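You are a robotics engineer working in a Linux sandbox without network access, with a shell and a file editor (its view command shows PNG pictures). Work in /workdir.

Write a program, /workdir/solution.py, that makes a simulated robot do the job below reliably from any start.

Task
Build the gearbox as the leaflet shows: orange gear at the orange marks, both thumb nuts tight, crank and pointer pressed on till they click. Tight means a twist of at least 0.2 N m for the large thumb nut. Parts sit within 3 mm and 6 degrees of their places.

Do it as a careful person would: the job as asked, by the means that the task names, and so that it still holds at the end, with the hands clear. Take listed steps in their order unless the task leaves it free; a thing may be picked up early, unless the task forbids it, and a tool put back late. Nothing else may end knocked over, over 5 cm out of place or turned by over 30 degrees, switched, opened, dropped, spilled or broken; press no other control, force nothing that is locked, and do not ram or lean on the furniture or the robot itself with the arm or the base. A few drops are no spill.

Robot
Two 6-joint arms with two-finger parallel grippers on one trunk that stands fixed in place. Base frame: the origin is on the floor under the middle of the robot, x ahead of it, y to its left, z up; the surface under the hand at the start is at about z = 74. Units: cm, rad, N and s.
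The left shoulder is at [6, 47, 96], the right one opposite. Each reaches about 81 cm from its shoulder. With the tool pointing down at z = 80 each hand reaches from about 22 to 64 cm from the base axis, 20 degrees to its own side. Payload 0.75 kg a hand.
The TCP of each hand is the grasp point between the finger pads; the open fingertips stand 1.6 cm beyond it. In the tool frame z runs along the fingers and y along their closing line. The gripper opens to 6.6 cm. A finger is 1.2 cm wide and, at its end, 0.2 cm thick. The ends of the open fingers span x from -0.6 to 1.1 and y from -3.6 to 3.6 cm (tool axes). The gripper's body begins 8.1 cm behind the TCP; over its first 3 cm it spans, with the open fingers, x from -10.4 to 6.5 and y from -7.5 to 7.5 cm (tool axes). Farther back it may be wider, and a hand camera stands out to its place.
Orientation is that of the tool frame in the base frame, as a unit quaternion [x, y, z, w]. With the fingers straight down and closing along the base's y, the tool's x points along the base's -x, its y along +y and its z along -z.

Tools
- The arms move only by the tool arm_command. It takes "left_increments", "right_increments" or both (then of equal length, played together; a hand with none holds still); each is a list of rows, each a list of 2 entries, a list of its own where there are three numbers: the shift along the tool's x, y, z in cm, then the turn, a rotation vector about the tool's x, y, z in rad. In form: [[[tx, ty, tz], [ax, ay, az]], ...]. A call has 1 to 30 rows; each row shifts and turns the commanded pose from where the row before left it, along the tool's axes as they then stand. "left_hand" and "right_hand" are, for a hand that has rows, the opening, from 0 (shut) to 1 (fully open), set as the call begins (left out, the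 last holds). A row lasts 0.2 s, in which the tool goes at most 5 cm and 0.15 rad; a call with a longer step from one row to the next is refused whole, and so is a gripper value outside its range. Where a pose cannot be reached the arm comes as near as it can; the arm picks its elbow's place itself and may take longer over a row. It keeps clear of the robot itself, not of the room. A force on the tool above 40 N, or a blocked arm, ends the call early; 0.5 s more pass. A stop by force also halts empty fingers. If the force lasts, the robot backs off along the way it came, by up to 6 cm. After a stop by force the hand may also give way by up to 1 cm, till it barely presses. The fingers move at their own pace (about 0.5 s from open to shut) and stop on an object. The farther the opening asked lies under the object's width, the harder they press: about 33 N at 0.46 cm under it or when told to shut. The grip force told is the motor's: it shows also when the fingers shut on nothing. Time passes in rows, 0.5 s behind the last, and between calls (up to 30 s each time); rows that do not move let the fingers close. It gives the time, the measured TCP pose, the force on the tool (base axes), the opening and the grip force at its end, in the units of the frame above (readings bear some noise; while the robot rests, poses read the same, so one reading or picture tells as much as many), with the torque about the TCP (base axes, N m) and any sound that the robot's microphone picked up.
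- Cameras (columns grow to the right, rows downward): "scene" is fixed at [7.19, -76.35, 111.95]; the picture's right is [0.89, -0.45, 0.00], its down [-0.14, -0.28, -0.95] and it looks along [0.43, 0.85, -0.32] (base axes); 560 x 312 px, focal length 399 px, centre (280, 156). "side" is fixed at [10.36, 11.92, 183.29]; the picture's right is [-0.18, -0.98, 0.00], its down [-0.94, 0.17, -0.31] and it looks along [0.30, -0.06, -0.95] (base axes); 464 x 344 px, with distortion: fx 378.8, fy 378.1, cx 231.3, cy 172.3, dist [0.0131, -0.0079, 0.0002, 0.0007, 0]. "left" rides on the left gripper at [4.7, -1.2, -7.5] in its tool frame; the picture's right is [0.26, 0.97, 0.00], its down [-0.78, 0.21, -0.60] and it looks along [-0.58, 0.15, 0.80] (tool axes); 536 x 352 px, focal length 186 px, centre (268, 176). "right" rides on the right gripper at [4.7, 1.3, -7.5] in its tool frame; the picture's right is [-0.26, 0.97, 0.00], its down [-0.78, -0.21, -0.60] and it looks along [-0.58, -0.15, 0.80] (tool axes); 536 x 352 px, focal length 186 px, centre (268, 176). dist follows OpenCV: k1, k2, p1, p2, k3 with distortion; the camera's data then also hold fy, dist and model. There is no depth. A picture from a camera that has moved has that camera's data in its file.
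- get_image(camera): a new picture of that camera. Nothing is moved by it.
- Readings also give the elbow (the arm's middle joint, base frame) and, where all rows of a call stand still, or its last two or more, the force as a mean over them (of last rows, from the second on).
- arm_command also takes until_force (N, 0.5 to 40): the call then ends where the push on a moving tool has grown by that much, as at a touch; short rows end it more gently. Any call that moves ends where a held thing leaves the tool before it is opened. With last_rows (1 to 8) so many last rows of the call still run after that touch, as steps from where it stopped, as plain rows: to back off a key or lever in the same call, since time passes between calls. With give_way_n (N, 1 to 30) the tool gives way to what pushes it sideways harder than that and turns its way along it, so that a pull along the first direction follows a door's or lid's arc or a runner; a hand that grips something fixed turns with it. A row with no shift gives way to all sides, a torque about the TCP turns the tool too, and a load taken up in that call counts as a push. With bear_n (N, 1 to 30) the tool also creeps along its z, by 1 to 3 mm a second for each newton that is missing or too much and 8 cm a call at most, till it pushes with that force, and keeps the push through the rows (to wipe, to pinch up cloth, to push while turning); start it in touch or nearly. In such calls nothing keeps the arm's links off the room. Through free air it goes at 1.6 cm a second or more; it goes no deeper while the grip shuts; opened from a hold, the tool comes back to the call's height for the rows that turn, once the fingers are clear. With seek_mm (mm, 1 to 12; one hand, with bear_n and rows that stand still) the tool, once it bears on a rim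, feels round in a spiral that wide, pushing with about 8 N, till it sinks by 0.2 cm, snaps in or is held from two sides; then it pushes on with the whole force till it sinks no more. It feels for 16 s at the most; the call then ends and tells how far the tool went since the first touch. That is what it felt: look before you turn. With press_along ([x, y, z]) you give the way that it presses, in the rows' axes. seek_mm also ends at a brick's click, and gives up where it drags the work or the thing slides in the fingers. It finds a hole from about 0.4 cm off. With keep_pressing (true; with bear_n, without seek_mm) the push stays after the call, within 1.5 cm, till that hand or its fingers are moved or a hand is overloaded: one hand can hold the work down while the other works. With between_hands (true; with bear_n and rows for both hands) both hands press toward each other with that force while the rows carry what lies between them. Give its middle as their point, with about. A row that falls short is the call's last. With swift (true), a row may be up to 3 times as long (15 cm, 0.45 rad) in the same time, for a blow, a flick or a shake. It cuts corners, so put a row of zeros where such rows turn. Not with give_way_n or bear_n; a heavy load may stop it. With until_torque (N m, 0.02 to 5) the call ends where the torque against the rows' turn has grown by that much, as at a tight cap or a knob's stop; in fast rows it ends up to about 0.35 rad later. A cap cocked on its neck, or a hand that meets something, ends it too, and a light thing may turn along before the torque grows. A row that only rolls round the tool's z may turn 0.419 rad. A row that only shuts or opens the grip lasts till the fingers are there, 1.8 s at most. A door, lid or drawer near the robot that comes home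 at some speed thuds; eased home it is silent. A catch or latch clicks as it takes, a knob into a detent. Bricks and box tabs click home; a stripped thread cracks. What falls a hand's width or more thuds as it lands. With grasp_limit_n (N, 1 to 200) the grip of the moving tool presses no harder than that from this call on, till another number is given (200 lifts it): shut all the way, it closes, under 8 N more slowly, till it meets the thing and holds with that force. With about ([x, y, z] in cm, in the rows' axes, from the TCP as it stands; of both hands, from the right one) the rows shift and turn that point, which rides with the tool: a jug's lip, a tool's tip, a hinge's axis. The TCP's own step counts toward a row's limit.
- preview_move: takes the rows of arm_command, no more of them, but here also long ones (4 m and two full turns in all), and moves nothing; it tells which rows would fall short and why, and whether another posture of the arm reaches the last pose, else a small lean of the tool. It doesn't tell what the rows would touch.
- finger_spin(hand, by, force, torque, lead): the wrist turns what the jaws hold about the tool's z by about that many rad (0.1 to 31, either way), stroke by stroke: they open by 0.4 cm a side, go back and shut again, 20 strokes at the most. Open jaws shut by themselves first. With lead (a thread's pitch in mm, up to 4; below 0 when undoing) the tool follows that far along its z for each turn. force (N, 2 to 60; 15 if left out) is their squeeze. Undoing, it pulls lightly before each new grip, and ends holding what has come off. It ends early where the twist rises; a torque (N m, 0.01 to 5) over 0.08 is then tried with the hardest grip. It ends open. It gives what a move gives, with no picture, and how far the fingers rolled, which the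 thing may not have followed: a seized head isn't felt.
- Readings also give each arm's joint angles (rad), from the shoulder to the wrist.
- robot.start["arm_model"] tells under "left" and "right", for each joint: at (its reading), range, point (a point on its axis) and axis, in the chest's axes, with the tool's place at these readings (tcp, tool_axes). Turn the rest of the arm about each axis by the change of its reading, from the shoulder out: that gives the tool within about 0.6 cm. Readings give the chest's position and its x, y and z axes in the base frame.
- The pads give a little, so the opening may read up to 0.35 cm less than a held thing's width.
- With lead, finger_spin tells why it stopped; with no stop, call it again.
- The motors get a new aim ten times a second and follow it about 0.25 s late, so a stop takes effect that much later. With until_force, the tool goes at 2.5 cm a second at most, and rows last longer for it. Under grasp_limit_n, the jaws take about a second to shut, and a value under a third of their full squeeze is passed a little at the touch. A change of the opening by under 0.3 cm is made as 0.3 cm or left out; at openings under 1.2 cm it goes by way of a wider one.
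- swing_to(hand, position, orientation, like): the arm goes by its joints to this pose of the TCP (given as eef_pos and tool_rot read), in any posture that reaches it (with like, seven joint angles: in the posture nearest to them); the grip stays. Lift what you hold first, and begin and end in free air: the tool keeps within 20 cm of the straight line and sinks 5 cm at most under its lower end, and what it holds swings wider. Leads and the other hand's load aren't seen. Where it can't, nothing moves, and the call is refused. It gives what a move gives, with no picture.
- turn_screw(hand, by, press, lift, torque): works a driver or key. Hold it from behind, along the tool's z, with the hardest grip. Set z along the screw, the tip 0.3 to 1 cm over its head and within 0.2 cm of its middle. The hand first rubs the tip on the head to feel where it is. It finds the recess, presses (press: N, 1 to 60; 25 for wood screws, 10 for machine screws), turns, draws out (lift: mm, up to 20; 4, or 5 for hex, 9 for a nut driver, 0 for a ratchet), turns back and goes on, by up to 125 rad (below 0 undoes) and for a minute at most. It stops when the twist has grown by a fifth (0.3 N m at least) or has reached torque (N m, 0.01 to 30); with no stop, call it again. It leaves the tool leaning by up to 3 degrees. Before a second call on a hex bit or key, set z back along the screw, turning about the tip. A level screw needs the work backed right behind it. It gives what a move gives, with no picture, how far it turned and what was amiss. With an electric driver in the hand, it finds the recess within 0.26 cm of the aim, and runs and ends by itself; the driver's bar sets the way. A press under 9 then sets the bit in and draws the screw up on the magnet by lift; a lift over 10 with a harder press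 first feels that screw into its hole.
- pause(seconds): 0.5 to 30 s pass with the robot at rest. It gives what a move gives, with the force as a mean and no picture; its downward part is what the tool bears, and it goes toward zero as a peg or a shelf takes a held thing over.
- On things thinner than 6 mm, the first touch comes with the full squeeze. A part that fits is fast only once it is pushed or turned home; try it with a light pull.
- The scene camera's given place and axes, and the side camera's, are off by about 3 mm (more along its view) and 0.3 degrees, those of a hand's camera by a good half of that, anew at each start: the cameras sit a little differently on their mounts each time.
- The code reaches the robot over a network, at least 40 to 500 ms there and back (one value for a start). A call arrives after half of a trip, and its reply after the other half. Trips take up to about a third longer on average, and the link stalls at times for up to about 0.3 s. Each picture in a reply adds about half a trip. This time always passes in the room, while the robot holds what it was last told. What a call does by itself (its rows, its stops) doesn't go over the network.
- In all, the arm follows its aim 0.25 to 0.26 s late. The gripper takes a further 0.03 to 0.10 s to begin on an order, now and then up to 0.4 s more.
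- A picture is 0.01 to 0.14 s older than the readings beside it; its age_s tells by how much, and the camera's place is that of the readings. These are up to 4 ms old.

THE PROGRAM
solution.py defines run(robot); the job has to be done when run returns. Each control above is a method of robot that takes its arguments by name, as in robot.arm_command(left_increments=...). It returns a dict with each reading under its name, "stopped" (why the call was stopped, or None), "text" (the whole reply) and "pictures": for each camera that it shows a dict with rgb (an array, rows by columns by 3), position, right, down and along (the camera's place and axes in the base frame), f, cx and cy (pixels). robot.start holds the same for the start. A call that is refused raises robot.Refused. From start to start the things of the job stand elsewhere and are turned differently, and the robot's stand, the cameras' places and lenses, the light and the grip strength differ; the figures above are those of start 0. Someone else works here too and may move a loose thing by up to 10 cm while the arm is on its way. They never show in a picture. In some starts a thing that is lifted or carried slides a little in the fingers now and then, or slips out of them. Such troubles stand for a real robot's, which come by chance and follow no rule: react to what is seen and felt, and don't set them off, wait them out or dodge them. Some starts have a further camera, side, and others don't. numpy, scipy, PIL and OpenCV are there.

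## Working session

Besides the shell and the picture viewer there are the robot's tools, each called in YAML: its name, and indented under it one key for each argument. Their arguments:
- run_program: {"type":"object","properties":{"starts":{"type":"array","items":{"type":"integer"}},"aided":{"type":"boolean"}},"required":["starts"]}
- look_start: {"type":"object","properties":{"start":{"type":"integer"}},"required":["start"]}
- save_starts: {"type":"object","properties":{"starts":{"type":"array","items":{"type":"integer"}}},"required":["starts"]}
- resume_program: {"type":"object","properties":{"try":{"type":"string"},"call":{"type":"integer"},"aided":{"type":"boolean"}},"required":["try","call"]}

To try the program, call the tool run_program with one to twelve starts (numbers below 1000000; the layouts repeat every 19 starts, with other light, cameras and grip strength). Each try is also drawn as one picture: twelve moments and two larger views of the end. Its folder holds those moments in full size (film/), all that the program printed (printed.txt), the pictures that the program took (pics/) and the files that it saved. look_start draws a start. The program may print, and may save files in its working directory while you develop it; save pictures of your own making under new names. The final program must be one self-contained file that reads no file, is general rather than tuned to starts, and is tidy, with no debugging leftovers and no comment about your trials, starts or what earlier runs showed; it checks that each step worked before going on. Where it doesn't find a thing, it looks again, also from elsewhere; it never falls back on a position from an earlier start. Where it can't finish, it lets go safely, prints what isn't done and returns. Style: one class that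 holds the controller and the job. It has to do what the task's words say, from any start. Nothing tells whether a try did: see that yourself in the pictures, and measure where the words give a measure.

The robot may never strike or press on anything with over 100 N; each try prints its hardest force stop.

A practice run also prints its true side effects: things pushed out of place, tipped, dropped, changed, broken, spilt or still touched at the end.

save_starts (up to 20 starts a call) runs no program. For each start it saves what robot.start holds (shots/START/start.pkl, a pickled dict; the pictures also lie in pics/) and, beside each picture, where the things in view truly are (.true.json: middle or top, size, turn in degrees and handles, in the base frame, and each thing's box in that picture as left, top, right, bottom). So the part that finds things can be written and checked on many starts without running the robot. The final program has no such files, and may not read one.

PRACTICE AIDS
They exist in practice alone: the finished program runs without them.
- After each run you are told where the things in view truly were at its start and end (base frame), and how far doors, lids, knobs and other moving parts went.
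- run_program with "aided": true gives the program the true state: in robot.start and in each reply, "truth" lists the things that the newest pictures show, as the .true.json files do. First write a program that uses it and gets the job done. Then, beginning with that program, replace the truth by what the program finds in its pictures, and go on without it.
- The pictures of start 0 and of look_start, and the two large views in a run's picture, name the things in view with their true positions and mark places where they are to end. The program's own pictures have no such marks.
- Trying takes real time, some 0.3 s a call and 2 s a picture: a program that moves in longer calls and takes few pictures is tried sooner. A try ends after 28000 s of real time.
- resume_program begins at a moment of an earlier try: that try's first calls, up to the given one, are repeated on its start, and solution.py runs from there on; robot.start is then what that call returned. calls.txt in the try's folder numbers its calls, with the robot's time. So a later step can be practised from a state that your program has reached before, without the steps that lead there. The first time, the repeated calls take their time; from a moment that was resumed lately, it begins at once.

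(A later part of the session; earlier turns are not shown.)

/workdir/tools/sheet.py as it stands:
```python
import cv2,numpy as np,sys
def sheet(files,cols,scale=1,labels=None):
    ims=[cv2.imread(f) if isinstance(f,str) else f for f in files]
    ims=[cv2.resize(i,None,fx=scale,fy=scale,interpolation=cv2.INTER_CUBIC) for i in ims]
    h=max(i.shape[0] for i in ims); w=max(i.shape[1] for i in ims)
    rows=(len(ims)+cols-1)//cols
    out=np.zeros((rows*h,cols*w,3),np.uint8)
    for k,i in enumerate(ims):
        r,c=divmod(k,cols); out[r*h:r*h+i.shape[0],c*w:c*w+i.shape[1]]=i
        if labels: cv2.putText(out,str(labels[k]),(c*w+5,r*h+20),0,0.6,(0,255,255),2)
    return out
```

```bash
cd /workdir; cat src/e_find.py
```

```text
    # ------------------------------------------------------------ finding

    def ground(self, view, pixel, level):
        """Where a pixel's ray meets a level."""
        camera = view.camera
        ray = camera[:3, :3] @ np.r_[(pixel - view.centre) / view.f, 1]
        return camera[:3, 3] + ray * (level - camera[2, 3]) / min(ray[2], -1e-3)

    def known_pixels(self, view, without=None):
        """For each pixel the number of the colour that known parts should give it."""
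        out = np.zeros(view.free.shape, np.uint8)
        for part in self.in_view(view, 70.):
            if without is None or without is not part and without is not part.parent:
                drawn = paint(view, part.shape.looks, inverse(view.camera) @ self.pose_of(part), out.shape)
                out[drawn > 0] = drawn[drawn > 0]
        return out

    def could_lie_at(self, place):
        before = self.leaflet is None or apply(inverse(self.leaflet), place)[2] > 0 or abs(apply(inverse(self.leaflet), place)[0]) > 30
        return before and (AREA[0] < place[:2]).all() and (place[:2] < AREA[1]).all()

    def in_range(self, view, place):
        """Whether a place is seen near and steeply enough to tell things apart."""
        ray = view.camera[:3, 3] - place
        return np.linalg.norm(ray) < min(46, 1.75 * ray[2])

    def blobs(self, view, kind):
        """Windows on the patches of a part's colour that no known part accounts for; notes which pixels can tell."""
        known = self.known_pixels(view, self.base if kind is self.base.shape else None)
        view.usable = (view.free > 0) & ~grown((known > 0) & ((known != COLOURS.index('dark')) | (kind.colour == 'dark')), 3)
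        for colour in {'yellow', 'green', 'blue', 'orange', 'white' if kind is self.base.shape else 'blue'}:
            if all(part.shows != colour for part in kind.looks):
                view.usable &= ~view.masks[colour][0]
        floor = view.masks['wood'][0] | view.masks['pale'][0] | grown(known, 2)
        found = []
        for mask in view.masks[kind.colour]:
            mask = mask & view.usable
            joined = cv2.morphologyEx(mask.astype(np.uint8), cv2.MORPH_CLOSE if kind.colour == 'seal' else cv2.MORPH_OPEN, np.ones((2, 2)))
            _, labels, boxes, middles = cv2.connectedComponentsWithStats(joined)
            for label in np.flatnonzero(boxes[1:, 4] > 25) + 1:
                place = self.ground(view, middles[label], kind.level + .7)
                seen = apply(inverse(view.camera), place)
                size = 2 * kind.radius * view.f / seen[2]
                if not (self.in_range(view, place) and .25 < boxes[label, 2:4].max() / size < 2.4 and self.could_lie_at(place)):
                    continue
                blob = filled(grown(labels == label, 1) & mask, kind.colour == 'seal') & view.usable
                around = grown(blob, 6) & ~grown(blob, 3) & (view.free > 0)
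                if floor[around].sum() < .55 * around.sum():
                    continue
                width = min(1.1 * boxes[label, 2:4].max() + size, 700)
                zoom, corner = 90 / width, middles[label] - width / 2
                cut = lambda picture: cv2.warpAffine(picture.astype(np.float32), np.c_[zoom * np.eye(2), (.5 - corner) * zoom - .5], (90, 90))
                others = {COLOURS.index(part.shows): cut(view.masks[part.shows][0]) for part in kind.looks
                          if part.shows not in (None, kind.colour)}
                found.append(Record(view=view, corner=corner, zoom=zoom, mask=cut(blob), usable=cut(view.usable) > .5, others=others,
                                    place=place, pixel=middles[label], middle=middle_of(cut(blob)),
                                    whole=(view.free[grown(blob, 2)] > 0).all() and not (blob[0].any() or blob[:, [0, -1]].any())))
        return found

    def likeness(self, kind, blob, pose):
        """How well a part at a pose covers a blob, and how far the blob's middle lies from that of its picture."""
        drawn = paint(blob.view, kind.looks, inverse(blob.view.camera) @ pose, blob.mask.shape, blob.corner, blob.zoom)
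        own = drawn == COLOURS.index(kind.colour)
        seen = own & blob.usable
        if not seen.any():
            return 0., np.zeros(2)
        both = blob.mask[seen].sum()
        value = both / (max(seen.sum(), .6 * own.sum()) + blob.mask.sum() - both)
        for number, mask in blob.others.items():
            patch = (drawn == number) & blob.usable
            value *= .7 + .3 * (mask[patch].sum() + 3) / (patch.sum() + 5)
        return value, (blob.middle - middle_of(seen)) / blob.zoom

    def guesses(self, kind, blob):
        """For each way that a part can lie, the two poses that look most like a blob."""
        found, steps = [], 48 if kind.radius > 8 else 20
        for number, rest in enumerate(kind.rests):
            trials = []
            for step in range(1 if abs(rest[2, 2]) > .99 and not kind.symmetry else steps // (kind.symmetry or 1)):
                pose = self.resting(kind, about_z(2 * np.pi * step / steps) @ rest, blob.place, kind.level)
                for _ in range(3):
                    value, miss = self.likeness(kind, blob, pose)
                    pose = shifted(pose, blob.place - self.ground(blob.view, blob.pixel - miss, kind.level + .7))
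                    if value < .1:
                        break
                trials.append(Record(value=value - .05 * (number > 0), pose=pose, centre=apply(pose, kind.centre),
                                     upright=number == 0, view=blob.view))
            found += sorted(trials, key=lambda trial: -trial.value)[:2]
        return sorted(found, key=lambda trial: -trial.value)

    def candidates(self, views, kind):
        """Where the pictures show something like a part of this kind that isn't known, the likeliest first."""
        found = [self.guesses(kind, blob)[0] for view in views for blob in self.blobs(view, kind)]
        found, places = sorted((one for one in found if one.value > .45), key=lambda one: -one.value), []
        for one in found:
            near = [place for place in places if np.linalg.norm((place.centre - one.centre)[:2]) < max(2.6, kind.radius)]
            if not near:
                one.values = {}
                places.append(one)
            (near or [one])[0].values.setdefault(id(one.view), one.value - .45)
        return sorted(places, key=lambda place: -sum(list(place.values.values())[:3]))

    def votes(self, kind, pose, views, slack):
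        """For each picture that can tell, how well it shows the part at a pose or within the slack of it, and its blob."""
        found = []
        for view in views:
            to_camera = inverse(view.camera) @ pose
            centre = apply(to_camera, kind.centre)
            if centre[2] < 5:
                continue
            pixel, scale, trials = project(view, centre[None])[0], centre[2] / view.f, []
            for blob in view.blobs:
                if np.linalg.norm(blob.pixel - pixel) * scale < .8 * kind.radius + 2 * slack:
                    shift = view.camera[:3, :2] @ self.likeness(kind, blob, pose)[1] * scale
                    value = self.likeness(kind, blob, shifted(pose, shift))[0] * math.exp(-.15 * shift @ shift / slack ** 2)
                    trials.append((value, blob))
            if trials:
                value, blob = max(trials, key=lambda trial: trial[0])
                found.append((max(value, .25), 1. if blob.whole else .4, blob))
            elif (pick(view.usable.view(np.uint8), project(view, apply(to_camera, kind.points[::7]))[None], 0) > 0).mean() > .9:
                found.append((.25, .5, None))
        return found

    def recognise(self, views, kind, slack):
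        """The poses in which the pictures agree that a part of this kind lies that isn't known, the likeliest first."""
        for view in views:
            view.blobs = self.blobs(view, kind)

        def score(pose):
            votes = np.array([vote[:2] for vote in self.votes(kind, pose, views, slack)] + [(.4, .2)])
            lowest = apply(pose, kind.points)[:, 2].min() - kind.level
            return votes[:, 0] @ votes[:, 1] / votes[:, 1].sum() - .06 * max(0, abs(lowest) - .3) ** 2 / slack

        ways = .2 * math.sqrt(kind.radius) * np.eye(3)[:2 if kind is self.base.shape else 3]
        slides = [lambda pose, size, way=way: shifted(pose, size * way) for way in ways]
        turns = [lambda pose, size, axis=axis: turned(pose, size * axis, apply(pose, kind.centre)) for axis in .2 * np.eye(3)]
        left, found = sorted((blob for view in views for blob in view.blobs), key=lambda blob: (not blob.whole, blob.zoom)), []
        while left:
            starts = [(score(one.pose) - .03 * (not one.upright), one) for one in self.guesses(kind, left.pop(0)) if one.value > .35]
            trials = []
            for value, one in sorted(starts, key=lambda start: -start[0])[:4]:
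                if value > max(.36, max(start[0] for start in starts) - .12):
                    value, pose = climb(score, one.pose, slides + turns[2:])
                    trials.append(Record(value=value - .03 * (not one.upright), pose=pose, rests=True))
                    if kind is not self.base.shape and .45 < value < .8:
                        value, pose = climb(score, pose, slides + turns)
                        trials.append(Record(value=value - .07, pose=pose, rests=False))
            best = max(trials, key=lambda trial: trial.value, default=None)
            if best and best.value > .48:
                seen = [blob for value, _, blob in self.votes(kind, best.pose, views, slack) if value > .5]
                best.centre, best.views = apply(best.pose, kind.centre), len(seen)
                found.append(best)
                if best.value > .62:
                    left = [blob for blob in left if not any(blob.view is other.view and np.linalg.norm(blob.pixel - other.pixel) < 8 for other in seen)]
        found.sort(key=lambda one: -(one.value - .4) * min(one.views, 4) ** .5)
        return [one for k, one in enumerate(found)
                if all(np.linalg.norm((one.centre - other.centre)[:2]) > max(2, .8 * kind.radius) for other in found[:k])]

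    def sight(self, view, part, pose):
        """Takes a recognised pose as a rough measurement, and fits the outline from there."""
        ray = (pose - self.pose_of(view.hand.camera))[:3, 3]
        self.pin(part, view.hand.camera, pose, [.15, .15, 1., .1, .1, .05], aligning(UP, ray / np.linalg.norm(ray)))
        self.correct(view, [part], 5)

    def map_table(self, view):
        """Notes for each square centimetre of the table that is in sight whether it shows wood or something pale."""
        seen = apply(inverse(view.camera), GRID)
        near = np.flatnonzero((seen[:, 2] > 5) & (np.linalg.norm(seen, axis=1) < 55))
        pixels = np.round(project(view, seen[near])).astype(int)
        inside = (pixels >= 0).all(1) & (pixels < view.free.shape[::-1]).all(1)
        near, (u, v) = near[inside], pixels[inside].T
        clear = (view.free[v, u] > 0) & ~grown(self.known_pixels(view), 3)[v, u]
        near, u, v = near[clear], u[clear], v[clear]
        self.wood[near] += .5 * (2. * view.masks['wood'][0][v, u] - 1 - self.wood[near])
        self.paper[near] += .5 * (view.masks['pale'][0][v, u] - self.paper[near])

    def on_table(self, values, points):
        """What a map of the table holds at these points."""
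        cells = np.clip(np.round(points[..., :2] - AREA[0]).astype(int), 0, AREA[1] - AREA[0] - 1)
        return values.reshape(AREA[1] - AREA[0])[cells[..., 0], cells[..., 1]]

    def find_leaflet(self):
        """Finds the leaflet's lower edge, behind the base, with wood before it and paper behind it."""
        along = np.arange(-20, 21, 2.)
        strips = [np.array([(x, y) for x in depths for y in ys]) for depths, ys in (
            ((-2, -1), along), ((1, 2), along), ((1, 2, 3), (-24, -23, 23, 24)))]
        places = self.pose_of(self.base)[:2, 3] + np.mgrid[10:34:.5, -18:18].reshape(2, -1).T
        best = 0.
        for heading in np.radians(np.arange(-40, 41, 2)):
            before, behind, beside = (places[:, None] + strip @ about_z(heading)[:2, :2].T for strip in strips)
            scores = self.on_table(self.wood, before).mean(1) + self.on_table(self.paper - self.wood, behind).mean(1) / 2
            scores += .3 * self.on_table(self.wood, beside).mean(1)
            if scores.max() > best:
                best, place, yaw = scores.max(), places[scores.argmax()], heading
        if best > .9:
            self.leaflet = frame([*place, TABLE], about_z(yaw) @ about_y(LEAFLET_LEAN) @ np.array([[0, 0, -1], [-1, 0, 0], [0, 1, 0]]))

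    def view_of(self, hand, target, distance, heading=0., tilt=0.):
        self.travel(hand, self.clear_pose(hand, self.viewing(hand, target, distance, heading, tilt)))
        view = self.look(hand)
        self.map_table(view)
        return view

    def find_base(self, hand):
        """Finds the base in this hand's pictures, however far it or the arm is from where it was thought to be."""
        spots = [] if self.base.pose is None else [self.base.pose[:2, 3]]
        for x, y in spots + [(47, 0), (52, 12), (40, 12), (40, -12), (52, -12), (30, 0)]:
            self.travel(hand, self.viewing(hand, np.array([x, y, TABLE]), 31., .6 * hand.side))
            view = self.photograph(hand)
            for found in self.recognise([view], self.base.shape, 1.)[:1]:
                if self.base.pose is None:
                    self.assume(self.base, found.pose, [4, 4, .01, .001, .001, .3])
                self.sight(view, self.base, found.pose)
                if (self.base.support or 0) > .6:
                    return
        raise Unfinished('the base was not found')

    def missing(self, kind=None):
        return [part for part in self.parts if part.pose is None and (kind is None or part.shape is kind)]

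    def lose(self, part):
        part.last, part.pose, part.parent, part.seat = apply(self.pose_of(part), part.shape.centre), None, None, None

    def inspect(self, kind, place):
        """Looks at a place closely from two or three sides, and takes over the parts of a kind that it recognises."""
        hand, views = self.hands[int(place[1] < 0)], []
        for heading, tilt in ((.6, .45), (-.6, .25), (0, -.15)):
            views.append(self.view_of(hand, place, 21., heading * hand.side, tilt))
            found = [one for one in self.recognise(views, kind, .4) if one.value > .6 and one.views > 1] if len(views) > 1 else []
            for part, one in zip(self.missing(kind), found):
                tilt = .03 if one.rests else .12
                self.assume(part, one.pose, [.25, .25, .25, tilt, tilt, .1])
                self.correct(views[-1], [part], 7)
                part.found = one
            if any(np.linalg.norm(one.centre - place) < kind.radius + 2 for one in found):
                return

    def search(self, spots, views=()):
        """Takes pictures of spots on the table, each from a heading, and inspects what looks like a missing part."""
        views = list(views)
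        for x, y, heading in spots:
            hand = self.hands[int(y < 0)]
            views.append(self.view_of(hand, np.array([x, y, TABLE]), 31., heading * hand.side))
            del views[-1].maps, views[-1].rgb
        for kind in {id(part.shape): part.shape for part in self.missing()}.values():
            for place in self.candidates(views, kind)[:len(self.missing(kind)) + 3]:
                known = [apply(self.pose_of(part), part.shape.centre) for part in self.parts if part.pose is not None]
                if self.missing(kind) and np.linalg.norm(known - place.centre, axis=1).min() > 2:
                    self.inspect(kind, place.centre)

    def survey(self, shift=0., views=()):
        spots = [(30, 8, .4), (46, 22, 0), (62, 22, 0), (66, 40, 0), (56, 58, .3), (45, 42, 0), (34, 58, .2), (24, 46, 0), (28, 32, .3)]
        self.search([(x + 5 * shift, y + 4 * shift if side > 0 else min(8 - y, -2) - 4 * shift, heading + .4 * shift)
                     for side in (1, -1) for x, y, heading in spots], views)

    def find_lost(self):
        """Looks for the parts that have gone from their places, near these places."""
        for part in self.missing():
            for reach in (0, 9):
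                if part.pose is None and part.last is not None:
                    x, y = np.clip(part.last[:2], (24, -55), (66, 65))
                    self.search([(x - reach, y, .5), (x + reach, y, -.3), (x, y - reach, 0), (x, y + reach, .5)][:4 if reach else 2])
            part.last = None

    def get_ready(self):
        """Learns how the cameras and joints sit, and where the base, the leaflet and the parts are."""
        views = []
        for hand in self.hands:
            self.park(hand)
            self.fit_mount(self.photograph(hand))
        for hand in self.hands[::-1]:
            self.find_base(hand)
            place = self.base.pose[:3, 3].copy()
            for ahead, distance, heading, tilt in ((14, 31, .6, .35), (0, 25, .9, .1), (0, 25, 0, 0), (0, 25, .5, .6)):
                views.append(self.view_of(hand, place + [ahead, 0, 0], distance, heading * hand.side, tilt))
                del views[-1].maps, views[-1].rgb
                if ahead:
                    self.find_leaflet()
        self.survey(views=views)
        self.find_leaflet()
```

```bash
cd /workdir; cat src/f_plan.py src/g_hand.py
```

```text
    # ------------------------------------------------------------ planning

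    def obstacles(self, without=None):
        found = [apply(self.pose_of(part), part.shape.cloud) for part in self.parts
                 if part.pose is not None and part is not without and not any(part is hand.held for hand in self.hands)]
        if self.leaflet is not None:
            sheet = np.mgrid[-LEAFLET[0] / 2 - 1:LEAFLET[0] / 2 + 1.1:2, 0:LEAFLET[1] + 1.5:2, 1:2].reshape(3, -1).T
            found.append(apply(self.leaflet, sheet))
        return np.vstack(found)

    def posture_cost(self, hand, poses):
        """How awkward tool poses, and those just above them, are for an arm; infinite out of reach."""
        cost = 3 * np.arccos(np.clip(-poses[..., 2, 2], -1, 1)) ** 2
        for lift in (0, 2.5):
            q, distance = joints_for(hand.shoulder - lift * UP, poses)
            _, lean, _, roll, pitch, twist = np.moveaxis(q, -1, 0)
            fine = (24 < distance) & (distance < STRETCH) & (.32 < pitch) & (pitch < 2.05) & (np.abs(roll) < 2.5)
            fine &= (np.abs(twist) < 2.85) & (lean < 1.15)
            cost = cost + np.where(fine, .06 * np.maximum(distance - 56, 0) ** 2 + .06 * twist ** 2 + .15 * roll ** 2
                                   + 3 * np.maximum(.65 - pitch, 0) ** 2, np.inf)
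        corners = np.vstack([part.points for part in HAND_BODY[:3]])
        lowest = (poses[..., 2, :3] @ corners.T).min(-1) + poses[..., 2, 3]
        return np.where(lowest > TABLE + .5, cost, np.inf)

    def contact_cost(self, pose, opening, points, graze):
        """How near the hand comes to the table and to the points; infinite if it touches, or its fingertips more than graze them."""
        points = apply(inverse(pose), points[np.linalg.norm(points - pose[:3, 3], axis=1) < 24])
        fingers = finger(-1, opening) + finger(1, opening)
        cost = 0.
        for part in fingers + HAND_BODY:
            fine = part is fingers[0] or part is fingers[3]
            gap = apply(pose, part.points)[:, 2].min() - TABLE + .3 * fine
            if len(points):
                gap = min(gap, depth_in(part, points).min())
            gap = gap * 4 + .3 if fine else gap
            if gap < .5 - 4 * graze * fine:
                return np.inf
            cost += max(0, 2 - gap) ** 2
        return cost

    def best_pose(self, costs, poses, opening, points, graze=0.):
        """The whole cost and the number of the best of the tool poses, whose postures cost so much."""
        best = np.inf, None
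        for number in np.argsort(costs):
            if costs[number] >= best[0]:
                break
            cost = costs[number] + self.contact_cost(poses[number], opening, points, graze)
            if cost < best[0]:
                best = cost, number
        return best

    def alike(self, part, pose):
        """The poses in which a part lies just as in this one."""
        count = part.shape.symmetry or 24
        return np.array([spun(pose, 2 * np.pi * k / count) for k in range(count)])

    def resting(self, kind, rot, spot, level=TABLE):
        return frame(np.r_[spot[:2] - (rot @ kind.centre)[:2], level - (kind.points @ rot[2]).min()], rot)

    def stopovers(self, part):
        """Poses in which the part could be set down on the bare table to be gripped anew."""
        others = self.obstacles(part)[:, :2]
        found = []
        for spot in np.mgrid[22:64:5, -40:50:6].reshape(2, -1).T:
            if self.on_table(self.wood, ring(2, spot, 8)).min() < .3:
                continue
            for rest in part.shape.stable:
                headings = 1 if rest[2, 2] > .99 and not part.shape.symmetry else 12
                for heading in 2 * np.pi * np.arange(headings) / headings:
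                    pose = self.resting(part.shape, about_z(heading) @ rest, spot)
                    own = apply(pose, part.shape.cloud[::5])[:, :2]
                    near = others[np.linalg.norm(others - spot, axis=1) < part.shape.radius + 3]
                    if self.on_table(self.wood, own).min() > .3 and (not len(near) or np.linalg.norm(own[:, None] - near, axis=2).min() > 2.5):
                        found.append(self.alike(part, pose))
        return found

    def plan(self, part, targets, hands=None):
        """The first grip on the cheapest way to one of the targets, straight or by way of the table."""
        options = [(hand, grip) for hand in hands or self.hands for grip in part.shape.grips]
        places = [self.alike(part, self.pose_of(part)), np.array(targets)]
        points = self.obstacles(part)
        postures, exact, cost = {}, {}, np.zeros((len(options), 0))
        for more in (False, True):
            places += self.stopovers(part) if more else []
            for place in range(cost.shape[1], len(places)):
                for hand in hands or self.hands:
                    mine = [k for k, option in enumerate(options) if option[0] is hand]
                    tools = places[place][None] @ np.array([options[k][1].frame for k in mine])[:, None]
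                    postures.update({(k, place): row for k, row in zip(mine, self.posture_cost(hand, tools))})
                cost = np.c_[cost, [postures[k, place].min() + options[k][1].cost / 2 for k in range(len(options))]]
            while True:
                total, way = cheapest_way(cost, part.shape.regrip)
                unsure = [edge for edge in way if edge not in exact]
                if not unsure:
                    break
                for k, place in unsure:
                    grip = options[k][1]
                    value, exact[k, place] = self.best_pose(postures[k, place], places[place] @ grip.frame, grip.width + .9, points)
                    cost[k, place] = value + grip.cost / 2
            if total < part.shape.regrip + .5:
                break
        if not way:
            return None
        (k, _), (_, place) = way[:2]
        hand, grip = options[k]
        return Record(cost=total, hand=hand, grip=grip, take=places[0][exact[k, 0]] @ grip.frame, final=place == 1, targets=places[place])

    def plan_put(self, hand, targets):
        """The cost of the best of the targets for the held part, as it is held, and that target."""
        tools = targets @ inverse(hand.held.pose)
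        cost, number = self.best_pose(self.posture_cost(hand, tools), tools, hand.opening + .9, self.obstacles(), graze=.3)
        return cost, None if number is None else targets[number]

    # ------------------------------------------------------------ handling

    def dropped(self, hand):
        part, hand.held = hand.held, None
        self.lose(part)
        raise Setback(f'the {part.name} slipped out of the fingers')

    def may_slide(self, hand, amount=1.):
        """Allows for the held part having slid and swivelled between the fingertips."""
        self.loosen(hand.held, amount * np.array([.06, .02, .06, .008, .035, .015]), FINGERTIP - .5 * UP)

    def may_have_moved(self, amount=1.):
        """Allows for the base having been pushed along the table."""
        self.loosen(self.base, amount * np.array([.1, .1, 0, 0, 0, .01]))

    def refit(self, view, part, poses):
        """Starts the fit of a part's outline anew, from the likeliest of some poses."""
        others = self.in_view(view)

        def score(pose):
            part.pose = pose
            samples = self.visible_outline(view, part, others)
            if len(samples.points) < 14:
                return 0.
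            pixels = project(view, apply(inverse(view.camera) @ self.pose_of(part), samples.points))
            found, clear = find_edges(view, pixels, samples.normals, samples.colours, 7)
            return np.mean((clear > .14) * np.exp(-(found / 5) ** 2))
        part.pose = max(poses, key=score)

    def check_hold(self, hand, amount=1.):
        """Looks at the held part, and finds it anew if it has slid or swivelled far between the fingertips."""
        part = hand.held
        if hand.opening < .4:
            self.dropped(hand)
        self.may_slide(hand, amount)
        view = self.look(hand)
        if part.support is not None and part.support < .6:
            down = -self.pose_of(hand)[2, :3] * [1, 0, 1]
            self.refit(view, part, [shifted(turned(part.pose, [0, angle, 0], FINGERTIP - .5 * UP), slide * down)
                                    for slide in (0, .3, -.3) for angle in np.r_[0, np.arange(-.8, .81, .16 / part.shape.radius ** .5)]])
            self.may_slide(hand, 2.)
            self.correct(view, [part], 10)

    def steer(self, hand, goal, point, tolerance, tries=4, looks=True):
        """Moves until a point that rides on the tool is within a tolerance (x, y, z) of where goal() has it."""
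        for _ in range(tries):
            self.move(hand, goal(), 4., free=True)
            if looks:
                self.check_hold(hand, .3) if hand.held else self.look(hand)
            if np.linalg.norm((apply(goal(), point) - apply(self.pose_of(hand), point)) / tolerance) < 1:
                return True
        return False

    def grasp_pose(self, part, plan):
        like = plan.take[:3, :3] if part.shape.symmetry == 0 else None
        poses = [tool_for(pose, inverse(plan.grip.frame), like) for pose in self.alike(part, self.pose_of(part))[:2]]
        return max(poses[:max(1, part.shape.symmetry)], key=lambda pose: np.trace(pose[:3, :3].T @ plan.take[:3, :3]))

    def expect(self, hand, part):
        """Looks whether a part still lies where it was."""
        self.look(hand)
        if part.support is not None and part.support < .4:
            self.lose(part)
            raise Setback(f'the {part.name} is not where it was')

    def grasp(self, part, plan):
        hand, width = plan.hand, plan.grip.width
        above = lambda height: lambda: shifted(self.grasp_pose(part, plan), height * UP)
        self.travel(hand, above(5)(), min(WIDEST, width + (2. if part.shape.teeth else 1.1)))
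        self.loosen(part, [.2, .2, .05, .01, .01, .02])
        self.expect(hand, part)
        self.steer(hand, above(2 if part.shape.teeth else 1.3), FINGERTIP, [.25, .25, .5])
        self.steer(hand, above(0), FINGERTIP, [.13, .13, .09], looks=False)
        self.expect(hand, part)
        if np.linalg.norm((above(0)() - self.pose_of(hand))[:3, 3] / [.17, .17, .12]) > 1:
            self.steer(hand, above(0), FINGERTIP, [.13, .13, .09], looks=False)
        self.set_jaws(hand, 0)
        if not width - .6 < hand.opening < width + .3:
            self.set_jaws(hand, min(WIDEST, max(width, hand.opening) + 1.1))
            self.rise(hand, 3.)
            self.lose(part)
            raise Setback(f'the fingers missed the {part.name}')
        hand.held, part.seat = part, None
        self.attach(part, hand, [.04, .12, .04, .015, .02, .02])

    def take(self, part, plan):
        self.grasp(part, plan)
        self.rise(plan.hand, 2.5, 3.)
        self.check_hold(plan.hand)

    def aim_at(self, hand, targets, parent=None):
        """Chooses among the targets, which ride with a parent, and returns how the held part is to be put there."""
        target = self.plan_put(hand, targets)[1]
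        if target is None:
            return None
        return Record(hand=hand, part=hand.held, parent=parent, like=(target @ inverse(hand.held.pose))[:3, :3], clicked=lambda: False,
                      seat=target if parent is None else inverse(self.pose_of(parent)) @ target)

    def seat_of(self, put):
        return put.seat if put.parent is None else self.pose_of(put.parent) @ put.seat

    def carrying_pose(self, put, height, aside=np.zeros(3)):
        target = shifted(self.seat_of(put), height * UP + aside)
        return tool_for(target, put.part.pose, put.like if put.part.shape.symmetry == 0 else None)

    def height(self, put):
        return (self.pose_of(put.part) - self.seat_of(put))[2, 3]

    def carry(self, put, height, aside=np.zeros(3)):
        self.travel(put.hand, self.carrying_pose(put, height, aside))
        self.check_hold(put.hand)

    def hover(self, put, height, tolerance=.08, tries=4, aside=lambda: np.zeros(3)):
        goal = lambda: self.carrying_pose(put, height, aside())
        return self.steer(put.hand, goal, put.part.pose[:3, 3], [tolerance, tolerance, .2], tries)

    def work(self, put, aim, twist, wiggle, force=2., turns=2):
        """Twists the held part to and fro and leads it round a small circle, under a light push."""
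        hand, count = put.hand, 8 * turns
        start = shifted(aim, UP * ((self.pose_of(hand) - aim)[2, 3] - .04))
        middle, poses = apply(start, put.part.pose[:3, 3]), []
        for row in range(1, count + 2):
            phase, size = min(row, count) * np.pi / 4, wiggle * min(1, row / 4, max(0, count - row) / 3)
            poses.append(shifted(turned(start, twist * math.sin(phase) * UP, middle), size * np.array([math.cos(phase), math.sin(phase), 0])))
        path = joints_for(hand.shoulder, np.array(poses), STRETCH + .6)[0]
        hand.push = -force * UP
        self.follow(hand, path, push=hand.push)

    def lower(self, put, height, stride=.3, twist=0., wiggle=0., tries=3, aside=np.zeros(3)):
        """Lowers the held part to a height over its seat, working it loose where it sticks. False if it stays stuck."""
        aim, level, stalls = self.carrying_pose(put, 0, aside), self.height(put), 0
        while True:
            level = max(height, level - stride)
            self.move(put.hand, shifted(aim, level * UP), max(1.5, 2 * stride))
            lag = self.height(put) - level
            if lag > .2 or lag > .1 and put.hand.force[2] > 4:
                if stalls == tries:
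                    return False
                stalls += 1
                self.work(put, aim, twist, wiggle * stalls)
                level = self.height(put)
            elif level == height:
                return True

    def press(self, put, height, most, wiggle=0., force=4.):
        """Pushes a tight part straight down to a height over its seat, as hard as it takes. False if the most won't do."""
        hand, rot, stuck = put.hand, self.pose_of(put.hand)[:3, :3], 0
        for _ in range(24):
            before = self.height(put)
            level = max(height - .08, before - .3)
            aim = frame(self.seat_of(put)[:3, 3] + level * UP - rot @ put.part.pose[:3, 3], rot)
            self.move(hand, aim, 2., push=-force * UP)
            if wiggle and before - self.height(put) < .1:
                self.work(put, aim, 0, wiggle, force, 1)
            stuck = stuck + 1 if force >= most and before - self.height(put) < .05 else 0
            lag = self.height(put) - level
            force = np.clip(force + (3.5 if before - self.height(put) < .05 else np.clip(lag / self.give(hand), -8, 3.5)), 3, most)
            if self.height(put) < height or stuck > 1 or put.clicked():
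                break
        put.force = force
        return self.height(put) < height

    def touching(self, put, place, height=0.):
        """The tool pose with the lowest corners of the fingertips at a height over a place."""
        corner = FINGERTIP + [np.clip(-3.5 * put.like[2, 0], -TIP_HALF, TIP_HALF), 0, 0]
        return frame(place + height * UP - put.like @ corner, put.like)

    def let_go(self, put, sigmas, about=None):
        hand = put.hand
        if hand.push.any():
            self.lean(hand, NO_PUSH, 2)
        hand.held = None
        self.attach(put.part, put.parent, np.zeros(6))
        self.loosen(put.part, sigmas, about)
        self.set_jaws(hand, min(WIDEST, hand.opening + 1.))

    def set_down(self, hand, targets=None):
        """Sets the held part down on the bare table, at one of the targets if that can be done."""
        put = None if targets is None else self.aim_at(hand, shifted_all(targets, .1))
        if put is None:
            put = self.aim_at(hand, shifted_all(np.vstack(self.stopovers(hand.held)), .1))
        if put is None:
            raise Unfinished(f'there is no place to set the {hand.held.name} down')
        self.carry(put, 2.)
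        self.hover(put, .6, .3, 2)
        self.lower(put, -.5, .25, tries=0)
        self.let_go(put, [.1, .1, .1, .04, .04, .04])
        self.rise(hand, 4.)
        self.expect(hand, put.part)
```

```bash
cd /workdir; cat src/h_job.py; cat tools/hooks.py tools/build.py tools/ov.py
```

```text
    # ------------------------------------------------------------ the job

    def offset(self, part, seat):
        """How far a part is from a seat on the base: sideways, in height and in tilt."""
        pose = inverse(self.pose_of(self.base) @ seat) @ self.pose_of(part)
        return np.linalg.norm(pose[:2, 3]), pose[2, 3], tilt_of(pose)

    def enter(self, put, mouth, depth, tries=3, aside=lambda: np.zeros(3), **options):
        """Brings the held part from above into the mouth of a hole or onto a pin, at a height over its seat."""
        for _ in range(tries):
            self.hover(put, mouth + .35, aside=aside)
            entered = self.lower(put, mouth - depth, aside=aside(), **options)
            self.may_have_moved(.5)
            self.check_hold(put.hand)
            if entered and self.height(put) < mouth - depth / 2:
                return True
            self.rise(put.hand, mouth + .4 - self.height(put), 2.)
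        return False

    def twist_home(self, put):
        """Twists a bearing down its pocket, as long as it sinks."""
        aim, idle = self.carrying_pose(put, 0), 0
        self.move(put.hand, shifted(aim, .38 * UP), 1.5)
        for _ in range(7):
            before = self.height(put)
            self.work(put, aim, .24, .1 * (before > .42) * (1 + idle))
            idle = idle + 1 if before - self.height(put) < .025 else 0
            if self.height(put) < .04 or idle > (self.height(put) > .15):
                break
        self.may_have_moved(.5)
        self.check_hold(put.hand)
        return self.height(put) < .22

    def fit_lower_bearing(self, put):
        self.carry(put, 2.2)
        for _ in range(3):
            self.hover(put, .85)
            if self.twist_home(put):
                break
            self.rise(put.hand, .8, 2.)
        self.let_go(put, [.05, .05, .08, .04, .04, 0])
        self.rise(put.hand, 1.5)

    def fit_gear(self, put):
        gear, across = put.part, self.pose_of(self.base)[:3, 1]
        aside = 2.2 * across * np.sign(across @ (put.hand.shoulder - self.seat_of(put)[:3, 3]))
        self.carry(put, 3., aside)
        self.hover(put, 2.1, .25, 2, lambda: aside)
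        for _ in range(2):
            if self.enter(put, 1.47, .45, wiggle=.09) and self.lower(put, .05, twist=.2, tries=5):
                break
        self.may_have_moved(.5)
        self.check_hold(put.hand)
        if self.height(put) > .9:
            raise Setback(f'the {gear.name} did not go into its bearing')
        self.let_go(put, [.04, .04, .1, .03, .03, .1], np.array([put.seat[0, 3], 0, DECK]))
        self.rise(put.hand, 2.5)

    def fit_sleeve(self, put):
        mouth = STUD_TOP - DECK
        self.carry(put, mouth + 2)
        if not self.enter(put, mouth, .7, wiggle=.09):
            raise Setback('the sleeve did not go over its stud')
        self.lower(put, .6, 1.8, wiggle=.1)
        self.lower(put, .1, wiggle=.1)
        self.may_have_moved(2.)
        self.let_go(put, np.zeros(6))
        self.assume(put.part, put.seat, [.03, .03, .1, .003, .003, 0], self.base)
        self.rise(put.hand, 4.)

    def fit_bridge(self, put):
        mouth = STUD_TOP - put.seat[2, 3]
        self.carry(put, mouth + 2.)
        if not self.enter(put, mouth, .7, wiggle=.09, twist=.015):
            raise Setback('the bridge did not go over the studs')
        self.lower(put, .05, .5, wiggle=.1, twist=.015)
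        self.may_have_moved()
        for gear in self.gears:
            self.loosen(gear, [.02, .02, .02, .015, .015, .05], np.array([gear.seat[0, 3], 0, DECK]))
        self.check_hold(put.hand)
        self.let_go(put, [.05, .05, .15, .02, .02, .005])
        self.rise(put.hand, 4.)

    def level_bearing(self, put, force):
        """Presses a bearing down with both fingertips, first on one side of its bore and then on the other."""
        hand = put.hand
        across = np.cross(put.like[:, 1], UP)
        top = lambda side: apply(self.pose_of(put.part), [0, 0, .8]) + .5 * side * across
        first = 1 if self.pose_of(put.part)[:3, 2] @ across < 0 else -1
        self.move(hand, self.touching(put, top(first), .7))
        self.set_jaws(hand, 1.35)
        for side in (first, -first):
            self.steer(hand, lambda: self.touching(put, top(side), .35), FINGERTIP, [.15, .15, .3], 2)
            self.move(hand, self.touching(put, top(side)), 2., push=-2 * UP)
            self.lean(hand, -force * UP, 5)
            self.lean(hand, -2 * UP)
            self.rise(hand, .4)
            self.loosen(put.part, [.03, .03, .08, .04, .04, 0])
            self.may_have_moved(.5)
        self.set_jaws(hand, 3.6)

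    def fit_upper_bearing(self, put):
        gear = min(self.gears, key=lambda gear: abs(gear.seat[0, 3] - put.seat[0, 3]))
        top = lambda: apply(self.pose_of(gear), [0, 0, gear.shape.points[:, 2].max()]) - self.seat_of(put)[:3, 3]
        self.carry(put, top()[2] + 1.8)
        if not self.enter(put, top()[2], .3, aside=lambda: top() * [1, 1, 0], wiggle=.09):
            raise Setback(f'the bearing did not go over the shaft of the {gear.name}')
        put.force = 4.
        if self.height(put) > 1.2:
            self.press(put, .9, 22.)
            self.may_have_moved(.5)
            self.check_hold(put.hand)
        self.press(put, .1, 22., .1, max(4., put.force - 3))
        self.may_have_moved(.5)
        self.loosen(gear, [.02, .02, .02, .02, .02, .05], np.array([gear.seat[0, 3], 0, DECK]))
        self.check_hold(put.hand)
        self.let_go(put, [.05, .05, .08, .04, .04, 0])
        self.level_bearing(put, 24.)
        self.rise(put.hand, 1.2)

    def pick_up(self, parts, seat):
        """Takes one of the parts so that it can be put on a seat, with stops on the table where that needs another grip."""
        for _ in range(5):
            self.find_lost()
            for shift in (0, 1, -1):
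                if all(part.pose is None or part.seat is not None for part in parts):
                    self.survey(shift)
            loose = [part for part in parts if part.pose is not None and part.seat is None]
            targets = lambda: np.array([self.pose_of(self.base) @ spun(seat, angle) for angle in self.spins(parts[0])])
            loose.sort(key=lambda part: np.linalg.norm((self.pose_of(part) - targets()[0])[:3, 3]))
            plans = ((part, self.plan(part, shifted_all(targets(), .2))) for part in loose)
            part, plan = next((pair for pair in plans if pair[1]), (None, None))
            if plan is None:
                raise Unfinished(f'no {parts[0].name} was found that can be taken')
            self.take(part, plan)
            put = self.aim_at(plan.hand, shifted_all(targets(), .2), self.base) if plan.final else None
            if put:
                put.seat = shifted(put.seat, -.2 * UP)
                return put
            self.set_down(plan.hand, None if plan.final else plan.targets)
        raise Setback(f'no good grip was found on the {parts[0].name}')

    def spins(self, part):
        return (0, np.pi) if part is self.bridge else np.arange(24) * np.pi / 12

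    def fit(self, parts, seat, insert):
        """Puts one of the parts on a seat and checks that it sits there, in several attempts if need be."""
        for _ in range(6):
            try:
                put = self.pick_up(parts, seat)
                insert(put)
                self.look(put.hand)
                aside, height, tilt = self.offset(put.part, seat)
                if aside < .4 and height < (.45 if put.part.shape.teeth else .3) and tilt < .1:
                    put.part.seat = seat
                    return
            except Setback as setback:
                print(f'{setback}; trying again')
                for hand in self.hands:
                    if hand.held:
                        self.set_down(hand)
        raise Unfinished(f'the {parts[0].name} could not be fitted')

    def steps(self):
        at = lambda x, z: frame([x, 0, z])
        return ([(self.bearings, at(x, 1.65), self.fit_lower_bearing) for x in POCKETS]
                + [([gear], at(x, 1.), self.fit_gear) for x, gear in zip(POCKETS, self.gears)]
                + [(self.sleeves, at(x, DECK), self.fit_sleeve) for x in STUDS]
                + [([self.bridge], at(0, 7.15), self.fit_bridge)]
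                + [(self.bearings, at(x, 7.7), self.fit_upper_bearing) for x in POCKETS])

    def done(self, parts, seat):
        return any(part.seat is not None and np.allclose(part.seat, seat) for part in parts)
from off import *
import os
KEYS=('time','stopped')
class Dev(GearboxBuilder):
    def __init__(s,robot):
        super().__init__(robot); s.ncall=0; s.npic=0; s.truth={}; s.moves=[]; s.t0=time.time(); s.open_log(); s.keep(robot.start)
    def open_log(s): s.f=open('log.txt','a'); os.makedirs('ov',exist_ok=True)
    def log(s,*a): print(f'[{s.ncall} {s.reply["time"]:.0f}s]',*a,file=s.f,flush=True)
    def keep(s,r):
        if r.get('truth'): s.truth=r['truth']
    def call(s,tool,**k):
        r=super().call(tool,**k); s.ncall+=1; s.keep(r)
        extra={a:b for a,b in r.items() if not any(a.startswith(p) for p in('left_','right_','chest','left joints','right joints')) and a not in('time','text','pictures','truth','stopped','stops so far') and len(a)<36}
        if r['stopped'] or extra or 'out of reach' in r['text'] or tool not in('arm_command','swing_to'): s.log('  !!',tool,r['stopped'],extra,'OUT OF REACH'*('out of reach' in r['text']))
        return r
    def follow(s,hand,path,opening=None,**o):
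        e=hand.error[:6]+hand.error[6:]; r=super().follow(hand,path,opening,**o)
        goal=links(hand.shoulder,np.array(path[-1])-e)[0]; at=links(hand.shoulder,hand.joints)[0]
        extra=''
        if hand.held and s.base.pose is not None:
            B=inverse(s.pose_of(s.base))@s.pose_of(hand.held); extra=f'part {B[:3,3].round(2)} {B[:2,2].round(2)}'
        s.log(f'  move {hand.name[0]} n={len(path)} err',((at-goal)[:3,3]*10).round(1),'F',hand.force.round(0),'push',np.linalg.norm(o.get('push',0)),extra)
        return r
    def photograph(s,hand):
        real=s.robot.get_image
        def spy(**k): r=real(**k); s.keep(r); s.raw=r['pictures'][hand.name]; return r
        class P: get_image=staticmethod(spy)
        rb=s.robot; s.robot=P
        try: v=super().photograph(hand)
        finally: s.robot=rb
        s.ncall+=1; s.npic+=1; return v
    def look(s,hand):
        v=super().look(hand); cv2.imwrite(f'ov/{s.ncall:04d}.jpg',overlay(s,v),[1,88])
        s.log(f'  look {hand.name[0]}',' '.join(f'{t.name[:4]}:{t.support:.1f}' for t in s.in_view(v,32) if t.support is not None and (t.support<.75 or t is hand.held)))
        return v
    def inspect(s,kind,place):
        before=s.missing(kind); super().inspect(kind,place)
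        s.log('INSPECT',before[0].name,place.round(1),'->',[(apply(s.pose_of(p),kind.centre).round(1).tolist(),round(np.degrees(tilt_of(p.pose))),round(p.found.value,2),p.found.rests,p.support and round(p.support,2)) for p in before if p.pose is not None].__repr__().replace('np.float64',''))
    def take(s,part,plan):
        s.log('TAKE',part.name,plan.hand.name,'cost',round(plan.cost,2),'grip',np.degrees(plan.grip.tilt).round(),'final',plan.final,'at',apply(s.pose_of(part),part.shape.centre).round(1),'tilt',round(np.degrees(tilt_of(s.pose_of(part)))))
        super().take(part,plan); G=plan.grip.frame@part.pose; s.log('  in hand',G[:3,3].round(2),G[:2,2].round(2),'open',plan.hand.opening)
    def refit(s,view,part,poses):
        a=part.pose; super().refit(view,part,poses); s.log('  REFIT',part.name,(part.pose-a)[:3,3].round(2),np.degrees(turn_vector(part.pose[:3,:3]@a[:3,:3].T)).round())
    def work(s,put,aim,twist,wiggle,*a,**k):
        s.log('  work',twist,round(wiggle,2)); return super().work(put,aim,twist,wiggle,*a,**k)
    def level_bearing(s,put,*a): s.look(put.hand); s.tell(put.part,'BEFORE LEVEL'); super().level_bearing(put,*a)
    def lose(s,part): s.log('LOSE',part.name); super().lose(part)
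    def let_go(s,put,*a,**k): s.tell(put.part,'RELEASE'); super().let_go(put,*a,**k)
    def run_steps(s,until=99):
        import traceback
        try:
            for k,(parts,seat,insert) in enumerate(s.steps()[:until]):
                if s.done(parts,seat): continue
                n=s.ncall; s.log('=== STEP',k,parts[0].name); s.fit(parts,seat,insert)
                s.tell([p for p in parts if p.seat is seat][0],f'DONE {k} in {s.ncall-n} calls'); s.save(f's{k+1}')
        except Exception: s.log(traceback.format_exc()); print(traceback.format_exc()[-300:])
    def other(s,cam,tag=''):
        r=s.robot.get_image(camera=cam); s.ncall+=1; s.keep(r); P=r['pictures'][cam]; cv2.imwrite(f'ov/{s.ncall:04d}_{cam}.jpg',P['rgb'][...,::-1],[1,92]); return P
    def true_of(s,part):
        name=[n for n,L in groups(s).items() if any(p is part for p in L)]
        T=[t for t in s.truth if name and t['name']==name[0]]
        if not T: return None
        c=apply(s.pose_of(part),part.shape.centre); t=min(T,key=lambda t:np.linalg.norm(c-t['centre']))
        return t
    def tell(s,part,tag=''):
        t=s.true_of(part); P=s.pose_of(part); B=inverse(s.pose_of(s.base))@P
        s.log(tag,part.name,'in base',B[:3,3].round(2),'axis',B[:2,2].round(3),'| est',apply(P,part.shape.centre).round(2),'| true',t and (t['centre'],t['tilt'],t['foot_top_z']))
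    def save(s,name):
        d={k:v for k,v in s.__dict__.items() if k not in('robot','f','raw')}; pickle.dump(d,open(f'{name}.pkl','wb')); s.log('SAVED',name,s.ncall)
    @classmethod
    def load(c,robot,path):
        s=c.__new__(c); s.__dict__.update(pickle.load(open(path,'rb'))); s.robot=robot; s.open_log(); return s
import glob,sys
def source(): return ''.join(open(f).read() for f in sorted(glob.glob('/workdir/src/[a-z]_*.py')))
def module():
    import types
    m=types.ModuleType('gb'); sys.modules['gb']=m; s=source(); open('/tmp/gb.py','w').write(s); exec(compile(s,'/tmp/gb.py','exec'),m.__dict__); return m
import sys,cv2,glob,numpy as np
from sheet import sheet
run=glob.glob(f'/workdir/runs/{sys.argv[1]}*')[0]; a=sys.argv[2:]
crop=(236,60,836,460); cols=2; sc=1
while not a[0].isdigit():
    o=a.pop(0)
    if o=='full': crop=None; sc=.6
    elif o=='small': cols=3; sc=.7
    elif o.startswith('c='): crop=tuple(map(int,o[2:].split(',')))
    elif o.startswith('s='): sc=float(o[2:])
    elif o.startswith('n='): cols=int(o[2:])
ims=[cv2.imread(glob.glob(f'{run}/ov/{int(n):04d}*.jpg')[0]) for n in a]
if crop: ims=[i[crop[1]:crop[3],crop[0]:crop[2]] for i in ims]
cv2.imwrite('/workdir/view/a.png',sheet(ims,cols,sc,a))
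```

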